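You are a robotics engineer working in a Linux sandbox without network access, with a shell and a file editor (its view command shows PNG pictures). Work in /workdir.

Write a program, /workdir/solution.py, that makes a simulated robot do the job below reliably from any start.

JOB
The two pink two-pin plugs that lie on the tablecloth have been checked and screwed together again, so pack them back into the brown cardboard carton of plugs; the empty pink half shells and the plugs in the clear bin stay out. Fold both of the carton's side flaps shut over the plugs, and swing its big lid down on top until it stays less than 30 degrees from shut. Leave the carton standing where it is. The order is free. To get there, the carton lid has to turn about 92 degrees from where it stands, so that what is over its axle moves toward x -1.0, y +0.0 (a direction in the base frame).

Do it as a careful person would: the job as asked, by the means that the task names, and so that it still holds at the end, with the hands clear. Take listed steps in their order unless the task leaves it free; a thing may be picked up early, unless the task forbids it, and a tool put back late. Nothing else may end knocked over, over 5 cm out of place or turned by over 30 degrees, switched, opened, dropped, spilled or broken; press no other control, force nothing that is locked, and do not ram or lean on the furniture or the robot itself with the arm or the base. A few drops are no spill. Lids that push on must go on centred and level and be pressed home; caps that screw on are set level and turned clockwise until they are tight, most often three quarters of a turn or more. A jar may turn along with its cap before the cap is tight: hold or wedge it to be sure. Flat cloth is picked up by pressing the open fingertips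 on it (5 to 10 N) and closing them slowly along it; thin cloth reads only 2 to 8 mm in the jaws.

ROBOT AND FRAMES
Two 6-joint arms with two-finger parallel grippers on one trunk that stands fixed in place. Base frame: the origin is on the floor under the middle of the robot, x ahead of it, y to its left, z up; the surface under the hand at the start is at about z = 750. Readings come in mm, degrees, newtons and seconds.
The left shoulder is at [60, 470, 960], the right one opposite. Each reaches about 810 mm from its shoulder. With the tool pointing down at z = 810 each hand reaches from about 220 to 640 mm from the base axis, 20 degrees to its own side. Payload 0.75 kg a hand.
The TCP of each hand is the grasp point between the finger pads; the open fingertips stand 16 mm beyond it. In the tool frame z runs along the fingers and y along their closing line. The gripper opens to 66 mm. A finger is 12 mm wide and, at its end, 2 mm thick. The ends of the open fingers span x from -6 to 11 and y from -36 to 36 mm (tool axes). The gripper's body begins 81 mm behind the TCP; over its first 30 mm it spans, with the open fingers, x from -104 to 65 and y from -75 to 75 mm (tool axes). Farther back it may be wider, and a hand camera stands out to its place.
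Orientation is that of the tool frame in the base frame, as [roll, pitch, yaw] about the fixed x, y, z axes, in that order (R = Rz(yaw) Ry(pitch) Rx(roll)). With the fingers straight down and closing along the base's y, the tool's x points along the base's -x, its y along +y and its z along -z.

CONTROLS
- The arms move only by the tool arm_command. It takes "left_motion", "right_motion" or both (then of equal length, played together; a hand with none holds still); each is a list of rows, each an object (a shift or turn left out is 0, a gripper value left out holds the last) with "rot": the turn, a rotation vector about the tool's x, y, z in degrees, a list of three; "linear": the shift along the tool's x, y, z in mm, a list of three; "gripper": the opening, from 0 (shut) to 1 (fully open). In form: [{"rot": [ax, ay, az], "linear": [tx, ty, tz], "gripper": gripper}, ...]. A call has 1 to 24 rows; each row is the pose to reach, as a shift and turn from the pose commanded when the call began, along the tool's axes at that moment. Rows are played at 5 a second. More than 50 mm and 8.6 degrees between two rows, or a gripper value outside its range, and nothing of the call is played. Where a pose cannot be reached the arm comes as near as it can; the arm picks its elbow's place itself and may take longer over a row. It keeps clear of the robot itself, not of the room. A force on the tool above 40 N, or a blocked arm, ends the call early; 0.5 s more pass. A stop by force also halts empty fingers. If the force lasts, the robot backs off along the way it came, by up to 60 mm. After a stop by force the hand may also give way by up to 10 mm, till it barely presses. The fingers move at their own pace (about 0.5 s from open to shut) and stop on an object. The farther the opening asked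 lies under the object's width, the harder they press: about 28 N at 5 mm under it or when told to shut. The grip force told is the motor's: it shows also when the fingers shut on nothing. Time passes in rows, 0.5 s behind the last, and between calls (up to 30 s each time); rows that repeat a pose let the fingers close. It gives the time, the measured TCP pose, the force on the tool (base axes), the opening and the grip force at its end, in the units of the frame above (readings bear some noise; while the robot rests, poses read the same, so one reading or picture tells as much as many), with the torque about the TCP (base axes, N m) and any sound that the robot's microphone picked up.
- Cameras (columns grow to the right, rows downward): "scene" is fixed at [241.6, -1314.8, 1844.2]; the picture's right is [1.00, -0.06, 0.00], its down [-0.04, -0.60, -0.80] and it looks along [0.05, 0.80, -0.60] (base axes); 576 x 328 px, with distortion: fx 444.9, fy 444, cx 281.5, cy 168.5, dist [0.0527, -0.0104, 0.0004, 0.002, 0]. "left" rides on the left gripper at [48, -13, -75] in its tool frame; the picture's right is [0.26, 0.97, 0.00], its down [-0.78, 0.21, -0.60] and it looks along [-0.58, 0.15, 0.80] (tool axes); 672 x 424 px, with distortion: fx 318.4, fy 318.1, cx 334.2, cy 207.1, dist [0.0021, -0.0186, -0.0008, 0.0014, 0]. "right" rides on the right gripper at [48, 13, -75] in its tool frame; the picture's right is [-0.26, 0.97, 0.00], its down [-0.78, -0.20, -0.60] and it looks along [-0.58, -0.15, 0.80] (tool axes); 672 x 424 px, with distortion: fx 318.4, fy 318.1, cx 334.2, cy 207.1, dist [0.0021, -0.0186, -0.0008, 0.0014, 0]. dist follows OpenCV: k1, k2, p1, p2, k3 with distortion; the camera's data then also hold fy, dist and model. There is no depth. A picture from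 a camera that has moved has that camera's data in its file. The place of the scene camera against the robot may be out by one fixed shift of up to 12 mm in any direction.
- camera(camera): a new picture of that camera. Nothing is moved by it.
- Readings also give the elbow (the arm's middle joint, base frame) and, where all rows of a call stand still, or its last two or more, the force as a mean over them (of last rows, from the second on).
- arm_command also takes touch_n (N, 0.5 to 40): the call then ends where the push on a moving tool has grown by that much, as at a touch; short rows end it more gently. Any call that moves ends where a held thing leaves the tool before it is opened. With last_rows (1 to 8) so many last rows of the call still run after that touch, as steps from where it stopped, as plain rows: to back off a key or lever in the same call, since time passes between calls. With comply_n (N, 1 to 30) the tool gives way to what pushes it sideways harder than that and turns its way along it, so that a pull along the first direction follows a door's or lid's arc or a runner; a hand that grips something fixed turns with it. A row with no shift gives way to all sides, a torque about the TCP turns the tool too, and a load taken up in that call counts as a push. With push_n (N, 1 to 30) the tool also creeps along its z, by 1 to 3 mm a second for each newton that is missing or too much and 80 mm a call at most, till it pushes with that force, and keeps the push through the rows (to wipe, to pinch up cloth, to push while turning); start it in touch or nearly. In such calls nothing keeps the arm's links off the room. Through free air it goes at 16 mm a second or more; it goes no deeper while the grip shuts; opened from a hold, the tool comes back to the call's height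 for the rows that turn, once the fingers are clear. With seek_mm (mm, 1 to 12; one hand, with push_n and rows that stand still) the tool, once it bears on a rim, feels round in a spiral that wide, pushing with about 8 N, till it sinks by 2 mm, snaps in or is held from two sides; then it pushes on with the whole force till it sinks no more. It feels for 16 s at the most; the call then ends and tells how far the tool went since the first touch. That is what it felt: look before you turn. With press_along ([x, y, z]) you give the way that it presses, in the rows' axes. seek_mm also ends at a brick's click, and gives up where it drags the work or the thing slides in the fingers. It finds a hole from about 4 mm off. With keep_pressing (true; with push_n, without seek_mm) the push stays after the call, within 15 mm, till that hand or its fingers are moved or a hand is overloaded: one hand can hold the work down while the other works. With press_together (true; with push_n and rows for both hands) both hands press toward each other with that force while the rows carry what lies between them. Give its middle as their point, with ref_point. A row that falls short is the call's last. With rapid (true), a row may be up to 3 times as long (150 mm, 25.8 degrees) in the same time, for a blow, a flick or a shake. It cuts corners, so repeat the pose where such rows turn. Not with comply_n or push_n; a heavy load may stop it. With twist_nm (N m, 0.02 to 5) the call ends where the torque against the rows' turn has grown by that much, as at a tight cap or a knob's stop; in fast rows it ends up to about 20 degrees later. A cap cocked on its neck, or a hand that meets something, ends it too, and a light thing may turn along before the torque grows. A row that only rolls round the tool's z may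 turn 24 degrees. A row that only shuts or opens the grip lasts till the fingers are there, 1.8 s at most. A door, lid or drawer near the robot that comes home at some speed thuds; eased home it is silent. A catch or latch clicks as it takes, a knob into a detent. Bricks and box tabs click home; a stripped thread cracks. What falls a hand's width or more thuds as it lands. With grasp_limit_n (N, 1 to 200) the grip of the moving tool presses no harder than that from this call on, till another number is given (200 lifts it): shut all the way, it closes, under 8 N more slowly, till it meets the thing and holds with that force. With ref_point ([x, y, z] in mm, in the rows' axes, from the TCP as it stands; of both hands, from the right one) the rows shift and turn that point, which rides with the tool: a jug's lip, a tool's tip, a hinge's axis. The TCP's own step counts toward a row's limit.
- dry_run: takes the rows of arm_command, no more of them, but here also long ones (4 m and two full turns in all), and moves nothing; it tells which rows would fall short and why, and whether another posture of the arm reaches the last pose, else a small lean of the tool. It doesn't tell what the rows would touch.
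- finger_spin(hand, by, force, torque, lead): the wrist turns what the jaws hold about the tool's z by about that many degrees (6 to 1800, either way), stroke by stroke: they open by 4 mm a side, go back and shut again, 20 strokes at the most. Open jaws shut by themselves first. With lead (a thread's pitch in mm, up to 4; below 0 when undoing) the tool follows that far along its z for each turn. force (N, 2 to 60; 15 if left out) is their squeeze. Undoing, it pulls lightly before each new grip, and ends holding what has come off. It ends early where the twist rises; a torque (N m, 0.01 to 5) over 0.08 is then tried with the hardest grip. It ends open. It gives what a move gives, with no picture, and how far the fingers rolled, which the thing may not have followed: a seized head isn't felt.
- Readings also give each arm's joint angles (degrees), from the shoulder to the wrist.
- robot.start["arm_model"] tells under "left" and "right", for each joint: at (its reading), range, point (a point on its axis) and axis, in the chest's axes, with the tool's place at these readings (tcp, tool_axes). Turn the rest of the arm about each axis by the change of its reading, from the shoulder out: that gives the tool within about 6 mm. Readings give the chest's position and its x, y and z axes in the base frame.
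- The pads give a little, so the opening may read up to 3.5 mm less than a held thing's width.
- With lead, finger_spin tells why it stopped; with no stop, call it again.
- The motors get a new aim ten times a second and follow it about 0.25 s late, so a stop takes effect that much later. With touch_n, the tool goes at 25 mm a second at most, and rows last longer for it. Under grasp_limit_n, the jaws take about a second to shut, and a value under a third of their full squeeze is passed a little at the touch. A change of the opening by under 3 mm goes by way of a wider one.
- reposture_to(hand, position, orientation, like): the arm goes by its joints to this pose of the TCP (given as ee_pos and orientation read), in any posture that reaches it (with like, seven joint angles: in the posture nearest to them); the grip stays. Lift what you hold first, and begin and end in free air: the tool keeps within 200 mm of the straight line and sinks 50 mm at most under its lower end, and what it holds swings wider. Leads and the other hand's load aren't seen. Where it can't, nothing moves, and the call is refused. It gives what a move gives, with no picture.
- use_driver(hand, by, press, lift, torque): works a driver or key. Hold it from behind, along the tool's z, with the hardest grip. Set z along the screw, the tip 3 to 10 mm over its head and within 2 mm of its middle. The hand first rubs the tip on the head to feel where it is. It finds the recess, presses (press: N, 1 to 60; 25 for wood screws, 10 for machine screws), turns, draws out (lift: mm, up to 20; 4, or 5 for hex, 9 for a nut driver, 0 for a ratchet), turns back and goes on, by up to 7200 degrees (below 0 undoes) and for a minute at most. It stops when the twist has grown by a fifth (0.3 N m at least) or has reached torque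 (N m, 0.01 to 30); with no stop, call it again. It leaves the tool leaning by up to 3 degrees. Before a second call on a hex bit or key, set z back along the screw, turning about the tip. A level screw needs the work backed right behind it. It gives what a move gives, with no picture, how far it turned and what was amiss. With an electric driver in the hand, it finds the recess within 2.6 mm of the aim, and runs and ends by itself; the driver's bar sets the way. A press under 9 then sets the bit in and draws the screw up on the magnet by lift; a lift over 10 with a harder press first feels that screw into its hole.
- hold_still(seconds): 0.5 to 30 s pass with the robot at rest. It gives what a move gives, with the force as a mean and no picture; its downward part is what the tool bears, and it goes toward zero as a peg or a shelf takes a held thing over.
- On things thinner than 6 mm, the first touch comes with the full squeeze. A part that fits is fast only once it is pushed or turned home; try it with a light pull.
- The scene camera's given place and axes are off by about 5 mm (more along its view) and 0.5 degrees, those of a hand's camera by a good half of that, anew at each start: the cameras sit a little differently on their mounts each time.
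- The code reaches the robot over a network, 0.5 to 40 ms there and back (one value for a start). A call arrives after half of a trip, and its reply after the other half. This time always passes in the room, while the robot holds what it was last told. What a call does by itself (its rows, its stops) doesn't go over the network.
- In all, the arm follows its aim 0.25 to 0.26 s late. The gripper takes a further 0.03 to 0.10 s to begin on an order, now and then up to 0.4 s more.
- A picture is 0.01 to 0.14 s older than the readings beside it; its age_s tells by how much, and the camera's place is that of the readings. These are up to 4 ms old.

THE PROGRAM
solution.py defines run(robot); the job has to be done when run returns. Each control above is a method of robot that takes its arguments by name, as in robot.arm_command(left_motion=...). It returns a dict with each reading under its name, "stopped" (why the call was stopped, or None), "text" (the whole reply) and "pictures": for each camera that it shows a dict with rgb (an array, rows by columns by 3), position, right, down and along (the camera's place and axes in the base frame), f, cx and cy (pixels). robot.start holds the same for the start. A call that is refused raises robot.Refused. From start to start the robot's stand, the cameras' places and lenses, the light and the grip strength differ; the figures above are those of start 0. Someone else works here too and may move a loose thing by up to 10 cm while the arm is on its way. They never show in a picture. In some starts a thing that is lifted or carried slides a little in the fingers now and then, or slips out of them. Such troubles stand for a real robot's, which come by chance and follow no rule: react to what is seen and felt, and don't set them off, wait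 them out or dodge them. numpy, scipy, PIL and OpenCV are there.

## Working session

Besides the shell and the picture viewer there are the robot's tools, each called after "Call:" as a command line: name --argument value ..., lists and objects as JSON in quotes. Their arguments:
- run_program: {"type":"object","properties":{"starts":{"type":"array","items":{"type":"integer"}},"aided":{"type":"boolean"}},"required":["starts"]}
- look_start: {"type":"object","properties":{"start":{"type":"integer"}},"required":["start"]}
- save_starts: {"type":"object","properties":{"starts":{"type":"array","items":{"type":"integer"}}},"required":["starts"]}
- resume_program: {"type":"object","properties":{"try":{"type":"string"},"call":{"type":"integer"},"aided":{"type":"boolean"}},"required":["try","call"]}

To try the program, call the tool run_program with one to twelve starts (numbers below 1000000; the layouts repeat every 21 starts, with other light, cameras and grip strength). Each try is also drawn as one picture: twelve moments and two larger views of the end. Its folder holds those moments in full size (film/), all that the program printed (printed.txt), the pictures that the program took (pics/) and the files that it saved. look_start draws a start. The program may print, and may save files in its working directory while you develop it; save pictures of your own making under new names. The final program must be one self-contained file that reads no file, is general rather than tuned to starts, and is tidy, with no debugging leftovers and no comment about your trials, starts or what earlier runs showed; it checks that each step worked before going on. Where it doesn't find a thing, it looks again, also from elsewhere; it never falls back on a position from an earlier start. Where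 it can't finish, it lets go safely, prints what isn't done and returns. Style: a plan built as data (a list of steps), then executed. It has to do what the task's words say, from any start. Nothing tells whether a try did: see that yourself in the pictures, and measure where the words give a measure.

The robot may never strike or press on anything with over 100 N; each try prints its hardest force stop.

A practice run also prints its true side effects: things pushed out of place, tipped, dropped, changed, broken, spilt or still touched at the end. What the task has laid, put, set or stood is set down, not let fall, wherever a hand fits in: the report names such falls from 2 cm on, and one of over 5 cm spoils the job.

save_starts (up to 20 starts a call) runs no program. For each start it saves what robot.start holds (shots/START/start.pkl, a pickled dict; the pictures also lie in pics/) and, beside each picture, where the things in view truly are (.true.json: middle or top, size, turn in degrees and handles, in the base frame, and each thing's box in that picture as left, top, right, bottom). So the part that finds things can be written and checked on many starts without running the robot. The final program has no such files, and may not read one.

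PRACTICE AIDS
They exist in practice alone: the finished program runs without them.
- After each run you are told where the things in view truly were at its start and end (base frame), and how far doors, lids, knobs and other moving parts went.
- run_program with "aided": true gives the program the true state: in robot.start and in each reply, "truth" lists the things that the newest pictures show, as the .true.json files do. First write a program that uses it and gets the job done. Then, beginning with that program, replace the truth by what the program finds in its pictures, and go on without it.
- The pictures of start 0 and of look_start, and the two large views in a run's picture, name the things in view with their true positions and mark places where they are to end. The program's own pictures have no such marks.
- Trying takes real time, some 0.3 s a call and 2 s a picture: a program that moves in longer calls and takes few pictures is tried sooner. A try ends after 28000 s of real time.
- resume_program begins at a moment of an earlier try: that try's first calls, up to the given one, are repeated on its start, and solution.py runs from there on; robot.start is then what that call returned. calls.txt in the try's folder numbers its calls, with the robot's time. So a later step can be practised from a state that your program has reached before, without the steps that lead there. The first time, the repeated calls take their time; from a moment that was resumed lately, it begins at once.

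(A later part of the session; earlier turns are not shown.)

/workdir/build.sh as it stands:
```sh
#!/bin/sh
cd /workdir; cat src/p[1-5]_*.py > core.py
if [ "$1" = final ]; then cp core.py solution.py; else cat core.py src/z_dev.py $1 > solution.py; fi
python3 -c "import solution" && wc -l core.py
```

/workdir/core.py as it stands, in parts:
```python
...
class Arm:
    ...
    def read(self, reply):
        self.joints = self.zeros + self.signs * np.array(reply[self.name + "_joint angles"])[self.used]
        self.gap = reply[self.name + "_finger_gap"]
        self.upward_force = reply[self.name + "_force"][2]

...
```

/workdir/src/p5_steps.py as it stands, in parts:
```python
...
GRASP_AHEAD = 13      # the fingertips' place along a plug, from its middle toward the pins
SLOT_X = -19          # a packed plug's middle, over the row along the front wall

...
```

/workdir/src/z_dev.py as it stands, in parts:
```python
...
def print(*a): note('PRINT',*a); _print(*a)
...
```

```bash
cd /workdir && cat runs/010_start21/notes.txt | cut -c1-230
```

```text
== find the carton
      truth {'narrow': 103.2, 'wide f': 105.4, 'lid': 106.6, 'lock t': 165.1}[[510.0, -50.0, 843.0]][([350.0, -272.0, 762.0], 0.0, 0)]
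#1 see scene still q0.86 n132 [1. 1.] C [433.2 -48.4 750.3   1.2] fit [105.  105.3 106.7] off  
      truth {'narrow': 103.2, 'wide f': 105.4, 'lid': 106.6, 'lock t': 165.1}[[510.0, -50.0, 843.0]][([350.0, -272.0, 762.0], 0.0, 0), ([450.0, -272.0, 762.0], 0.0, 0)]
#2 t3 travel right tip [ 280.1 -229.1 1058.2] err [ 0.2 -0.7  0.5] q [ 44  94  93   5  78 -15] F [11.2, 11.2, 7.6]
#3 t6 travel left tip [ 280.   133.9 1058.8] err [-0.4  1.2  1. ] q [-55  80  78  -3  79   4] F [7.7, -13.3, 5.7]
== gauge the left arm
#4 see left still q0.99 n198 [2.5 1.3] C [444.9 -50.3 750.    0.8] fit [104.6 105.3 106.4] off [-0.3  0.2 -0.1 -2.6 -0.1 -1.2] {'worked': None}
      truth {'narrow': 103.2, 'wide f': 105.4, 'lid': 106.6, 'lock t': 165.1}[[510.0, -50.0, 843.0]][([350.0, -272.0, 762.0], 0.0, 0)]
#5 t8 travel left tip [347.   20.1 988.1] err [0.1 0.  0.7] q [-56  44  38   0  92 -10] F [-14.8, 21.7, -9.0]
#6 see left still q0.98 n251 [2.3 0.6] C [447.4 -55.9 750.1   0.4] fit [104.6 106.4 105.9] off [ 0.2  0.  -0.2 -3.1 -0.4  0. ] {'worked': None}
      truth {'narrow': 103.2, 'wide f': 105.4, 'lid': 106.6, 'lock t': 165.1}[[510.0, -50.0, 843.0]][]
#7 t12 travel left tip [489.5 122.7 901.4] err [ 0.1 -0.6 -2.3] q [-26  36  49 -33  81  90] F [-0.3, -0.2, 4.5]
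#8 see left still q0.85 n258 [6.9 3. ] C [452.1 -55.7 750.   -0.1] fit [103.5 103.2 104.8] off [ 0.6  0.3  0.1 -3.4 -0.5  0.8] {'worked': None}
      truth {'narrow': 103.2, 'wide f': 105.4, 'lid': 106.6, 'lock t': 165.1}[[510.0, -50.0, 843.0]][([350.0, -272.0, 762.0], 0.0, 0)]
#10 t17 travel left tip [394.7   7.1 950.3] err [ 0.4  1.  -1.4] q [-67  35  37  38  87  45] F [-2.7, 4.9, 2.4]
#11 see left still q0.91 n338 [4.4 2.9] C [451.3 -56.6 749.6  -0. ] fit [104.4 106.6 102.5] off [ 0.6  0.4  0.2 -3.5 -0.6  0.8] {'worked': None}
      truth {'narrow': 103.2, 'wide f': 105.4, 'lid': 106.6, 'lock t': 165.1}[[510.0, -50.0, 843.0]][]
#13 t24 travel left tip [ 322.9 -102.6  893.3] err [-1.6 -2.7  0.7] q [-76  18  15  35  85 -92] F [1.4, -2.2, 2.9]
#14 see left still q0.94 n273 [2.8 2. ] C [451.8 -55.5 749.2  -0.1] fit [104.4 104.8 105.2] off [ 0.7  0.3  0.2 -3.5 -0.5  1. ] {'worked': None}
      truth {'narrow': 103.2, 'wide f': 105.4, 'lid': 106.6, 'lock t': 165.1}[[510.0, -50.0, 843.0]][([350.0, -272.0, 762.0], 0.0, 0)]
#15 t27 travel left tip [412.1 -19.1 959.2] err [ 0.9  1.1 -8.1] q [-44  32  30 -30  84 -54] F [25.2, -24.2, 4.9]
#16 see left still q0.83 n203 [7.  6.8] C [453.2 -55.5 750.2  -0.3] fit [103.2 106.4 104.9] off [ 0.8  0.4  0.2 -3.5 -0.6  1.2] {'worked': None}
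== gauge the right arm
      truth {'narrow': 103.2, 'wide f': 105.4, 'lid': 106.6, 'lock t': 165.1}[[510.0, -50.0, 843.0]][([350.0, -272.0, 762.0], 0.0, 0), ([450.0, -272.0, 762.0], 0.0, 0)]
#17 t30 travel left tip [ 298.2  127.7 1061.9] err [-2.2  2.2  4.1] q [-54  77  74   0  80   5] F [10.2, -12.8, 6.9]
#18 t31 travel right tip [ 299.7 -235.8 1057.7] err [-0.  -0.2  0.1] q [ 41  92  91   6  79 -20] F [-9.7, -7.1, -9.1]
#19 see right still q0.98 n242 [1.1 1. ] C [453.8 -55.2 750.1  -0.2] fit [103.2 107.3 106.5] off [-0.1  0.   0.  -1.3  1.3  0.5] {'worked': None}
      truth {'narrow': 103.2, 'wide f': 105.4, 'lid': 106.6, 'lock t': 165.1}[[510.0, -50.0, 843.0]][]
#20 t34 travel right tip [ 356.2 -124.   986.6] err [ 0.7  0.5 -0.4] q [48 62 68  5 79  2] F [-12.7, -14.6, -7.4]
#21 see right still q0.97 n267 [1.  0.7] C [453.5 -55.5 749.8  -0.2] fit [100.9 108.2 105.6] off [ 0.3 -0.1 -0.1 -1.5  1.4  1.1] {'worked': None}
      truth {'narrow': 103.2, 'wide f': 105.4, 'lid': 106.6, 'lock t': 165.1}[[510.0, -50.0, 843.0]][([450.0, -272.0, 762.0], 0.0, 0), ([350.0, -272.0, 762.0], 0.0, 0)]
#22 t37 travel right tip [ 494.5 -233.8  902.3] err [ 0.1  0.6 -1.2] q [  14   44   62   36   81 -104] F [-20.6, -4.1, -1.4]
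#23 see right still q0.82 n288 [7.9 3.7] C [453.6 -55.6 749.5  -0.2] fit [ 98.8 106.1 106.6] off [-0.  -0.1  0.3 -1.4  0.5  0.7] {'worked': None}
      truth {'narrow': 103.2, 'wide f': 105.4, 'lid': 106.6, 'lock t': 165.1}[[510.0, -50.0, 843.0]][]
#25 t42 travel right tip [ 395.2 -117.3  949.5] err [-0.   0.  -0.9] q [ 61  58  75 -35  69 -42] F [-9.7, -16.2, -1.9]
#26 see right still q0.90 n290 [1.4 0.5] C [453.5 -55.9 749.2  -0.2] fit [101.6 109.1 105.9] off [-0.1 -0.1  0.2 -1.3  0.6  0.6] {'worked': None}
#27 t47 travel right tip [325.5 -12.8 890.8] err [-1.8 -0.7 -1.4] q [ 72  48  70 -34  61 102] F [-5.6, -17.7, 1.3]
#28 see right still q0.94 n262 [5.4 2.5] C [454.6 -54.8 749.2  -0.1] fit [102.5 109.1 105.2] off [-0.1 -0.1  0.4 -1.3  0.4  0.5] {'worked': None}
#29 t51 travel right tip [415.6 -89.4 960.6] err [ 1.2 -0.1 -6.6] q [33 49 59 37 78 36] F [-2.2, 0.6, -8.8]
#30 see right still q0.82 n217 [7.1 3.1] C [454.9 -54.9 748.8  -0.1] fit [101.7 110.  106.2] off [-0.1 -0.   0.4 -1.3  0.4  0.4] {'worked': None}
== pack the first plug
      truth {'narrow': 103.2, 'wide f': 105.4, 'lid': 106.6, 'lock t': 165.1}[[510.0, -50.0, 843.0]][([350.0, -272.0, 762.0], 0.0, 0), ([450.0, -272.0, 762.0], 0.0, 0)]
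#31 t53 travel right tip [ 262.4 -284.6  999.7] err [-0.9  0.4  2.8] q [ 42  94 104   2  80  22] F [11.9, 10.4, 3.9]
#32 plugs [(0.63, 28, [348, -276], 88), (0.59, 28, [448, -277], 90)]
choose right cost 0.0 gap 66 room 33.1 tip(C) [-105.8 -207.6    7. ] z [0.01, 0.34, -0.94] bend 117
#33 t57 travel right tip [ 346.8 -312.2  823.6] err [-0.2  1.   1.1] q [ 16  72 119  32  39 -96] F [2.9, 1.4, 7.8]
#34 plugs [(0.64, 28, [347, -277], 88)]
#35 t59 line right tip [ 348.2 -262.6  786.4] err [0.3 0.6 0.6] q [ 25  63 117  38  31 -94] F [-10.2, -6.5, 5.6]
#35 t59 settle right tip [ 348.2 -262.6  786.4] err [0.3 0.6 0.6] q [ 25  63 117  38  31 -94] F [-10.2, -6.5, 5.6]
#36 t60 line right tip [ 347.4 -262.3  770.9] err [-0.5  0.9  1.1] q [ 25  60 117  41  29 -98] F [3.9, 1.4, 6.1]
#37 t62 line right tip [ 348.2 -261.9  757.5] err [0.3 1.4 1.7] q [  25   58  117   44   27 -101] F [-8.7, -4.1, 7.4]
      truth {'narrow': 103.2, 'wide f': 105.4, 'lid': 106.6, 'lock t': 165.1}[[510.0, -50.0, 843.0]][([351.0, -272.0, 762.0], -1.0, 2), ([450.0, -272.0, 762.0], 0.0, 0)]
#38 grip right 0 -> 27.1
      truth {'narrow': 103.2, 'wide f': 105.4, 'lid': 106.6, 'lock t': 165.1}[[510.0, -50.0, 843.0]][([349.0, -274.0, 790.0], -1.0, 2), ([450.0, -272.0, 762.0], 0.0, 0)]
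#39 t65 line right tip [ 347.6 -263.7  785.1] err [-0.3 -0.4 -0.7] q [ 25  63 117  37  31 -94] F [-1.0, 2.5, -10.3]
choose right cost 0.0 gap 37 room 10.5 tip(C) [-3.6 24.1 61.7] z [0.35, -0.0, -0.94] bend 48
      truth {'narrow': 103.2, 'wide f': 105.4, 'lid': 106.6, 'lock t': 165.1}[[510.0, -50.0, 843.0]][([345.0, -267.0, 820.0], 0.0, 3), ([450.0, -272.0, 762.0], 0.0, 0)]
      truth {'narrow': 103.2, 'wide f': 105.4, 'lid': 106.6, 'lock t': 165.1}[[510.0, -50.0, 843.0]][([349.0, -110.0, 1051.0], -91.0, 3)]
      truth {'narrow': 103.2, 'wide f': 105.4, 'lid': 106.6, 'lock t': 165.1}[[510.0, -50.0, 843.0]][([347.0, -105.0, 1066.0], -97.0, 5)]
      truth {'narrow': 103.2, 'wide f': 105.4, 'lid': 106.6, 'lock t': 165.1}[[510.0, -50.0, 843.0]][([388.0, -28.0, 882.0], -90.0, 4)]
#43 t75 travel right tip [402.  -31.2 883.5] err [ 0.7 -0.4  1. ] q [ 59  42  58 -18  65  65] F [-9.6, -13.4, 0.9]
#44 see left still q0.88 n205 [0.5 0.2] C [454.9 -54.9 748.8  -0.1] fit [101.7 110.  106.1] off [ 0.9  0.2  0.1 -3.5 -0.6  1.2] {'learn': False}
      truth {'narrow': 103.2, 'wide f': 105.4, 'lid': 106.6, 'lock t': 165.1}[[510.0, -50.0, 843.0]][([437.0, -29.0, 868.0], -90.0, 4)]
#45 t76 line right tip [451.1 -32.3 868.5] err [-0.2 -1.4 -2. ] q [ 54  35  48 -17  66  59] F [-16.5, -21.1, -1.6]
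      truth {'narrow': 103.2, 'wide f': 105.4, 'lid': 106.6, 'lock t': 165.1}[[510.0, -50.0, 843.0]][([438.0, -27.0, 869.0], -90.0, 4)]
#46 t78 settle right tip [452.  -30.5 869.8] err [ 0.6  0.3 -0.7] q [ 54  35  47 -17  66  59] F [-7.5, -8.8, -5.5]
      truth {'narrow': 103.2, 'wide f': 105.4, 'lid': 106.6, 'lock t': 165.1}[[510.0, -50.0, 843.0]][([441.0, -27.0, 814.0], -90.0, 0)]
#47 t80 line right tip [454.8 -30.5 814.5] err [3.3 0.3 7. ] q [ 54  31  51 -19  58  62] F [1.5, 1.1, 11.6]
      truth {'narrow': 103.2, 'wide f': 105.4, 'lid': 106.6, 'lock t': 165.1}[[510.0, -50.0, 843.0]][([467.0, -28.0, 807.0], -89.0, 23)]
#48 grip right 37 -> 37.1
#49 t84 line right tip [452.3 -33.9 857.6] err [  1.2  -2.9 -12.9] q [ 54  34  47 -17  66  59] F [-0.7, -2.2, -9.3]
== pack the second plug
      truth {'narrow': 103.2, 'wide f': 105.4, 'lid': 106.6, 'lock t': 165.1}[[510.0, -50.0, 843.0]][([450.0, -272.0, 762.0], 0.0, 0), ([467.0, -28.0, 807.0], -89.0, 23)]
#50 t87 travel right tip [ 316.8 -288.3  996.4] err [ 0.3 -1.1 -0.5] q [35 86 96  1 79 15] F [12.3, 10.7, 1.6]
#51 plugs [(0.15, 28, [670, -299], -160), (0.62, 28, [448, -277], 88)]
choose right cost 0.0 gap 66 room 32.3 tip(C) [  -6.3 -208.8    7. ] z [0.01, 0.34, -0.94] bend 95
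#52 t91 travel right tip [ 446.8 -313.7  822.4] err [0.4 0.8 0. ] q [ 12  58  97  28  48 -94] F [4.2, 1.2, 6.0]
#53 grip right 66 -> 65.8
#54 plugs [(0.68, 28, [447, -278], 90)]
#55 t94 line right tip [ 447.1 -263.3  785.2] err [-0.3  0.9 -0.6] q [ 19  51  94  30  43 -92] F [-13.2, -5.8, 4.5]
#55 t94 settle right tip [ 447.1 -263.3  785.2] err [-0.3  0.9 -0.6] q [ 19  51  94  30  43 -92] F [-13.2, -5.8, 4.5]
#56 t95 line right tip [ 447.4 -264.3  770.3] err [ 0.  -0.1  0.5] q [ 19  49  95  31  41 -94] F [5.0, 2.6, 5.6]
#57 t97 line right tip [ 444.1 -264.   754.6] err [-3.   0.2 -1.2] q [ 19  47  95  32  39 -95] F [-2.8, -1.0, 6.0]
      truth {'narrow': 103.2, 'wide f': 105.4, 'lid': 106.6, 'lock t': 165.1}[[510.0, -50.0, 843.0]][([447.0, -271.0, 762.0], -2.0, 1), ([467.0, -28.0, 807.0], -89.0, 23)]
#58 grip right 0 -> 27.1
      truth {'narrow': 103.2, 'wide f': 105.4, 'lid': 106.6, 'lock t': 165.1}[[510.0, -50.0, 843.0]][([447.0, -271.0, 789.0], -2.0, 2), ([467.0, -28.0, 807.0], -89.0, 23)]
#59 t100 line right tip [ 444.6 -263.   780.7] err [-2.6  1.3 -5.1] q [ 19  50  94  30  43 -92] F [-1.9, 0.3, -10.9]
choose right cost 1.5 gap 37 room 8.7 tip(C) [ -5.1 -32.   62.2] z [0.43, 0.01, -0.9] bend 70
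      truth {'narrow': 103.2, 'wide f': 105.4, 'lid': 106.6, 'lock t': 165.1}[[510.0, -50.0, 843.0]][([440.0, -267.0, 821.0], 0.0, 3), ([467.0, -28.0, 807.0], -89.0, 23)]
      truth {'narrow': 103.2, 'wide f': 105.4, 'lid': 106.6, 'lock t': 165.1}[[510.0, -50.0, 843.0]][([356.0, -161.0, 1044.0], -99.0, 7), ([467.0, -28.0, 807.0], -89.0, 23)]
      truth {'narrow': 103.2, 'wide f': 105.4, 'lid': 106.6, 'lock t': 165.1}[[510.0, -50.0, 843.0]][([354.0, -159.0, 1052.0], -101.0, 9), ([467.0, -28.0, 807.0], -89.0, 23)]
      truth {'narrow': 103.2, 'wide f': 105.4, 'lid': 106.6, 'lock t': 165.1}[[510.0, -50.0, 843.0]][([388.0, -83.0, 889.0], -92.0, 5), ([467.0, -28.0, 807.0], -89.0, 23)]
#63 t110 travel right tip [400.4 -86.6 883.3] err [0.7 0.4 0.3] q [ 57  53  77 -25  53  70] F [-8.3, -12.2, 2.9]
#64 see left still q0.92 n216 [0.7 0.6] C [454.9 -54.9 748.8  -0.1] fit [102.6 110.1 106.2] off [ 0.9  0.2  0.1 -3.5 -0.6  1.2] {'learn': False}
      truth {'narrow': 103.2, 'wide f': 105.4, 'lid': 106.6, 'lock t': 165.1}[[510.0, -50.0, 843.0]][([437.0, -83.0, 875.0], -92.0, 5), ([467.0, -28.0, 807.0], -89.0, 23)]
#65 t112 line right tip [448.9 -86.2 869.1] err [-0.8  0.7 -1.9] q [ 52  47  70 -23  53  64] F [-13.2, -16.2, -0.3]
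      truth {'narrow': 103.2, 'wide f': 105.4, 'lid': 106.6, 'lock t': 165.1}[[510.0, -50.0, 843.0]][([437.0, -85.0, 873.0], -92.0, 5), ([467.0, -28.0, 807.0], -89.0, 23)]
      truth {'narrow': 103.2, 'wide f': 105.4, 'lid': 106.6, 'lock t': 165.1}[[510.0, -50.0, 843.0]][([436.0, -84.0, 873.0], -92.0, 5), ([467.0, -28.0, 807.0], -89.0, 23)]
#67 t113 settle right tip [448.4 -87.5 866.9] err [-1.2 -0.5 -4.1] q [ 52  47  70 -23  52  64] F [-1.9, -3.7, -8.3]
      truth {'narrow': 103.2, 'wide f': 105.4, 'lid': 106.6, 'lock t': 165.1}[[510.0, -50.0, 843.0]][([437.0, -83.0, 817.0], -92.0, 6)]
#68 t116 line right tip [449.8 -87.  810.4] err [ 0.  -0.   2.4] q [ 52  42  73 -27  45  69] F [1.3, 3.1, 10.2]
      truth {'narrow': 103.2, 'wide f': 105.4, 'lid': 106.6, 'lock t': 165.1}[[510.0, -50.0, 843.0]][([455.0, -83.0, 812.0], -89.0, 18)]
#69 grip right 37 -> 37.1
      truth {'narrow': 103.2, 'wide f': 105.4, 'lid': 106.6, 'lock t': 165.1}[[510.0, -50.0, 843.0]][([469.0, -82.0, 807.0], -90.0, 23), ([467.0, -28.0, 807.0], -89.0, 23)]
#70 t120 line right tip [448.  -87.7 862.5] err [-1.6 -0.6 -8.4] q [ 52  46  70 -23  53  64] F [-1.2, -1.6, -10.2]
== fold the narrow flap
choose right cost 2.6 gap 0 room 20.0 tip(C) [-30.  -64.5  86. ] z [0.14, 0.26, -0.96] bend 82
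#71 grip right 0 -> 0.0
      truth {'narrow': 103.2, 'wide f': 105.4, 'lid': 106.6, 'lock t': 165.1}[[510.0, -50.0, 843.0]][([469.0, -82.0, 807.0], -90.0, 23)]
#74 t127 travel right tip [ 422.3 -192.4  915.5] err [-2.3 -0.  -0.3] q [ 34  66  89  11  52 -61] F [1.0, 0.7, 6.8]
#75 see left still q0.99 n232 [0.7 0.6] C [454.9 -54.9 748.8  -0.1] fit [103.1 110.1 106.3] off [ 0.9  0.2  0.1 -3.5 -0.6  1.2] {'learn': False}
#76 t129 line right tip [ 427.  -194.2  870.2] err [ 2.3 -1.8 -0.6] q [ 33  62  92  12  45 -63] F [2.2, 2.1, 7.1]
      truth {'narrow': 19.5, 'wide f': 105.4, 'lid': 106.7, 'lock t': 165.1}[[510.0, -50.0, 843.0]][([469.0, -82.0, 807.0], -90.0, 23)]
#77 t133 line right tip [ 425.7 -119.5  852.2] err [ 0.9 -0.1 -0.6] q [ 42  53  81   9  45 -53] F [-11.9, -13.2, 1.5]
  #78 STOP None ['heard: thud']
      truth {'narrow': -0.0, 'wide f': 105.4, 'lid': 106.7, 'lock t': 165.1}[[511.0, -49.0, 843.0]][([470.0, -81.0, 807.0], -90.0, 23)]
#78 t136 line right tip [ 427.2 -118.8  843.7] err [2.3 0.6 8.9] q [ 42  52  82   9  43 -53] F [-1.5, -1.2, 19.5]
      truth {'narrow': -0.0, 'wide f': 105.4, 'lid': 106.7, 'lock t': 165.1}[[511.0, -49.0, 843.0]][([470.0, -81.0, 807.0], -90.0, 23), ([468.0, -26.0, 807.0], -89.0, 23)]
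#79 t138 line right tip [ 425.2 -120.6  888.4] err [ 0.5 -1.  -6.3] q [ 42  56  78   8  52 -52] F [-0.8, -1.9, -9.2]
#80 t140 travel right tip [ 303.7 -236.7 1056.5] err [ 2.2 -1.7  0.4] q [ 40  91  91   7  78 -21] F [11.0, 11.6, 6.1]
#81 grip right 66 -> 66.0
#82 see right still q0.99 n238 [1.8 0.8] C [455.  -54.8 748.7  -0.1] fit [  0.  108.8 106.6] off [-0.1 -0.1  0.3 -1.3  0.4  0.4] {'worked': 0}
== fold the wide flap
choose left cost 1.2 gap 0 room 20.0 tip(C) [-9.  64.5 86. ] z [0.31, -0.25, -0.92] bend 60
#83 grip left 0 -> 0.0
      truth {'narrow': -0.0, 'wide f': 105.4, 'lid': 106.7, 'lock t': 165.1}[[511.0, -49.0, 843.0]][([468.0, -26.0, 807.0], -89.0, 23), ([470.0, -81.0, 807.0], -90.0, 23)]
#84 t145 travel left tip [446.6  82.2 917.8] err [ 0.4 -0.4  2. ] q [-47  54  73   7  49  38] F [-12.1, 11.1, -1.1]
#85 see right still q0.99 n238 [1.1 0.6] C [455.  -54.8 748.7  -0.1] fit [  0.  108.2 106.7] off [-0.1 -0.1  0.3 -1.3  0.4  0.4] {'learn': False}
#86 t147 line left tip [446.5  83.6 871.5] err [0.3 0.9 0.7] q [-47  51  77   8  42  37] F [2.4, -2.3, 5.4]
      truth {'narrow': -0.0, 'wide f': 18.2, 'lid': 106.7, 'lock t': 165.1}[[511.0, -49.0, 843.0]][([468.0, -26.0, 807.0], -89.0, 23), ([470.0, -81.0, 807.0], -90.0, 23)]
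#87 t151 line left tip [446.2   8.8 853.9] err [ 0.1 -0.9  1.1] q [-53  39  59  11  48  31] F [-10.1, 16.7, 0.7]
  #88 STOP None ['heard: thud']
      truth {'narrow': -0.0, 'wide f': -0.0, 'lid': 106.7, 'lock t': 165.1}[[512.0, -49.0, 843.0]][([469.0, -27.0, 807.0], -89.0, 23), ([470.0, -81.0, 807.0], -90.0, 23)]
#88 t154 line left tip [447.2   7.3 845.7] err [ 1.1 -2.2 10.9] q [-53  39  60  11  46  30] F [-2.0, 0.2, 15.0]
      truth {'narrow': -0.0, 'wide f': -0.0, 'lid': 106.7, 'lock t': 165.1}[[512.0, -49.0, 843.0]][([469.0, -27.0, 807.0], -89.0, 23), ([471.0, -81.0, 807.0], -90.0, 23)]
#89 t156 line left tip [445.3   8.8 888.6] err [-0.7 -1.  -6.1] q [-53  41  56  10  54  32] F [-1.8, 1.2, -9.4]
#90 t159 travel left tip [ 301.4  126.  1057.3] err [-0.8 -0.2  1. ] q [-54  76  74   0  80   5] F [9.7, -12.8, 3.9]
      truth {'narrow': -0.0, 'wide f': -0.0, 'lid': 106.7, 'lock t': 165.1}[[512.0, -49.0, 843.0]][([471.0, -81.0, 807.0], -90.0, 23), ([469.0, -27.0, 807.0], -89.0, 23)]
#91 grip left 66 -> 65.9
#92 see left still q0.99 n234 [1.5 0.6] C [454.9 -54.8 748.8  -0.1] fit [  0.    0.  106.1] off [ 0.9  0.3  0.2 -3.5 -0.6  1.2] {'worked': 1}
== shut the lid
choose right cost 17.7 gap 0 room 13.0 tip(C) [-20.7 -30.  107.4] z [0.09, 0.57, -0.82] bend 40
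#93 grip right 0 -> 0.1
#94 t164 travel right tip [ 564.1 -109.2  960.8] err [ 1.   0.8 -2.6] q [ 26  38  40  32  69 -69] F [-24.7, -11.1, -4.3]
#95 see left still q0.99 n235 [0.7 0.1] C [454.9 -54.8 748.8  -0.1] fit [  0.    0.  105.8] off [ 0.9  0.3  0.2 -3.5 -0.6  1.2] {'learn': False}
      truth {'narrow': -0.0, 'wide f': -0.0, 'lid': 104.1, 'lock t': 165.1}[[512.0, -49.0, 843.0]][([471.0, -81.0, 807.0], -90.0, 23), ([469.0, -27.0, 807.0], -89.0, 23)]
#96 t167 line right tip [561.7 -84.1 902.4] err [-1.4  0.8 -1. ] q [ 29  34  43  33  61 -71] F [4.2, 1.1, 5.7]
      truth {'narrow': -0.0, 'wide f': -0.0, 'lid': 17.2, 'lock t': 165.1}[[512.0, -49.0, 843.0]][([471.0, -81.0, 807.0], -90.0, 23), ([469.0, -27.0, 807.0], -89.0, 23)]
#97 t172 line right tip [441.5 -85.  874. ] err [-1.1 -0.1 -6. ] q [ 36  52  81  40  41 -78] F [17.5, 11.8, -3.9]
      truth {'narrow': -0.0, 'wide f': -0.0, 'lid': 13.1, 'lock t': 165.1}[[512.0, -49.0, 843.0]][([471.0, -81.0, 807.0], -90.0, 23), ([469.0, -26.0, 807.0], -89.0, 23)]
#98 t174 line right tip [438.4 -82.9 868.2] err [ 4.   1.5 11.8] q [ 36  52  84  44  37 -83] F [6.8, -0.3, 16.7]
      truth {'narrow': -0.0, 'wide f': -0.0, 'lid': 13.3, 'lock t': 165.1}[[512.0, -49.0, 843.0]][([471.0, -81.0, 807.0], -90.0, 23), ([469.0, -26.0, 807.0], -89.0, 23)]
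#99 t176 line right tip [432.8 -85.6 910.4] err [-1.3 -0.8 -5.8] q [ 36  56  81  37  44 -74] F [-0.8, -0.4, -10.0]
#100 t178 travel right tip [ 300.5 -235.1 1055.3] err [-0.9 -0.4 -0.9] q [ 41  92  91   7  78 -20] F [11.4, 7.3, 3.8]
#101 grip right 66 -> 65.8
#102 see right still q0.99 n176 [0.9 0.2] C [454.8 -54.8 748.9  -0.1] fit [ 0.   0.  15.2] off [-0.1 -0.   0.3 -1.3  0.4  0.5] {'worked': 2}
== move the hands clear
PRINT Done: both plugs are packed, the flaps are folded and the lid is shut.
```

View /workdir/runs/010_start21/film.png

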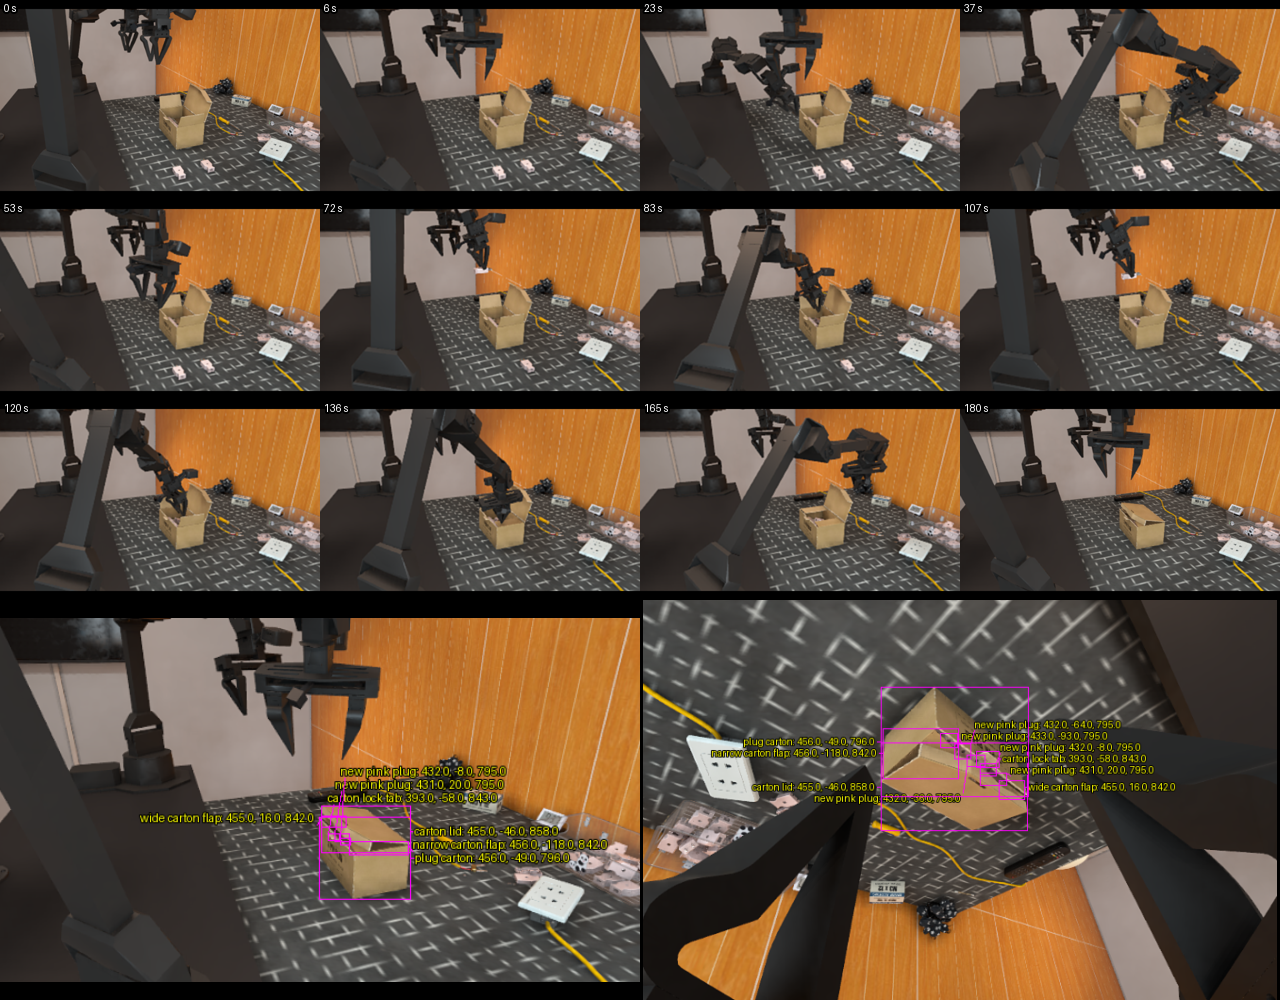

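```bash
cd /workdir && sed -i 's/^SLOT_X = -19 /SLOT_X = -25 /' src/p5_steps.py && ./build.sh && cat > sm.py <<'EOF'
import sys,re,pickle,numpy as np
for run in sys.argv[1:]:
    L=open(run+'/notes.txt').read().split('\n')
    print('##',run)
    step=''
    last=None
    for k,l in enumerate(L):
        if l.startswith('=='): step=l[3:]
        if 'truth' in l: last=l[l.index('}')+1:]
        if l.startswith('PRINT') and 'Done' not in l: print('  ',L[k-1][:5],l[:160])
        if ('STOP' in l and not l.endswith("STOP None ['heard: thud']")) or 'REFUSED' in l or (' see ' in l and ' still ' not in l): print('  ',step,'|',l.strip()[:150])
        if l.startswith('choose') and 'pack' in step: print('    ',l[7:])
        if ' grip ' in l and 'pack' in step and '-> 6' not in l: print('    ',l,last)
        if ' plugs ' in l and 'PRINT' not in l: print('    ',l)
EOF
python3 sm.py runs/010_start22 runs/010_start23
```

```text
978 core.py
## runs/010_start22
     #30 plugs [(0.64, 28, [351, -221], 90), (0.56, 28, [451, -220], 90)]
     right cost 0.0 gap 66 room 32.5 tip(C) [-105.3 -207.4    7. ] z [0.0, 0.34, -0.94] bend 109
     #32 plugs [(0.69, 28, [351, -222], 90), (0.14, 28, [441, -227], -72)]
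     #38 grip right 0 -> 27.1 [[510.0, 0.0, 843.0]][([352.0, -222.0, 762.0], 0.0, 1), ([450.0, -222.0, 762.0], 0.0, 0)]
     right cost 1.0 gap 37 room 10.5 tip(C) [-3.6 24.1 64.4] z [0.43, -0.0, -0.9] bend 28
     #47 grip right 37 -> 36.7 [[510.0, 0.0, 843.0]][([435.0, 24.0, 814.0], -89.0, 0)]
     #50 plugs [(0.16, 28, [673, -241], -156), (0.6, 28, [451, -221], 90)]
     right cost 0.0 gap 66 room 32.5 tip(C) [  -5.3 -208.6    7. ] z [0.0, 0.34, -0.94] bend 88
     #53 plugs [(0.72, 28, [450, -223], 90)]
     #57 grip right 0 -> 27.2 [[510.0, 0.0, 843.0]][([449.0, -222.0, 762.0], 0.0, 0), ([435.0, 24.0, 815.0], -89.0, 0)]
     right cost 1.0 gap 37 room 8.2 tip(C) [ -5.8 -28.   62.7] z [0.43, 0.0, -0.9] bend 52
     #65 grip right 37 -> 37.0 [[510.0, 0.0, 843.0]][([442.0, -29.0, 816.0], -90.0, 18), ([435.0, 24.0, 814.0], -89.0, 0)]
## runs/010_start23
     #32 plugs [(0.11, 28, [659, -248], -90), (0.57, 28, [460, -173], 90), (0.65, 28, [359, -173], 90)]
     right cost 0.0 gap 66 room 34.3 tip(C) [-105.8 -206.3    7. ] z [0.0, 0.34, -0.94] bend 101
     #34 plugs [(0.66, 28, [359, -174], 90), (0.1, 28, [460, -184], -156)]
     #38 grip right 0 -> 26.8 [[510.0, 50.0, 843.0]][([349.0, -171.0, 762.0], 0.0, 1), ([450.0, -172.0, 762.0], 0.0, 0)]
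     right cost 4.7 gap 37 room 10.2 tip(C) [ 1.8 17.8 67.7] z [0.43, 0.19, -0.88] bend 21
     #47 grip right 37 -> 36.7 [[510.0, 50.0, 843.0]][([466.0, 72.0, 808.0], -87.0, 24)]
     #50 plugs [(0.18, 28, [680, -196], -152), (0.61, 28, [459, -175], 90)]
     right cost 0.0 gap 66 room 32.4 tip(C) [  -6.1 -207.7    7. ] z [0.0, 0.34, -0.94] bend 80
     #53 plugs [(0.69, 28, [458, -175], 90)]
     #57 grip right 0 -> 26.8 [[510.0, 50.0, 843.0]][([451.0, -171.0, 762.0], -1.0, 1), ([466.0, 72.0, 808.0], -87.0, 24)]
     right cost 1.5 gap 37 room 8.8 tip(C) [ -4.6 -33.   62.2] z [0.35, 0.1, -0.93] bend 36
     #67 grip right 37 -> 36.9 [[511.0, 50.0, 843.0]][([436.0, 19.0, 815.0], -90.0, 0), ([466.0, 72.0, 808.0], -87.0, 24)]
```

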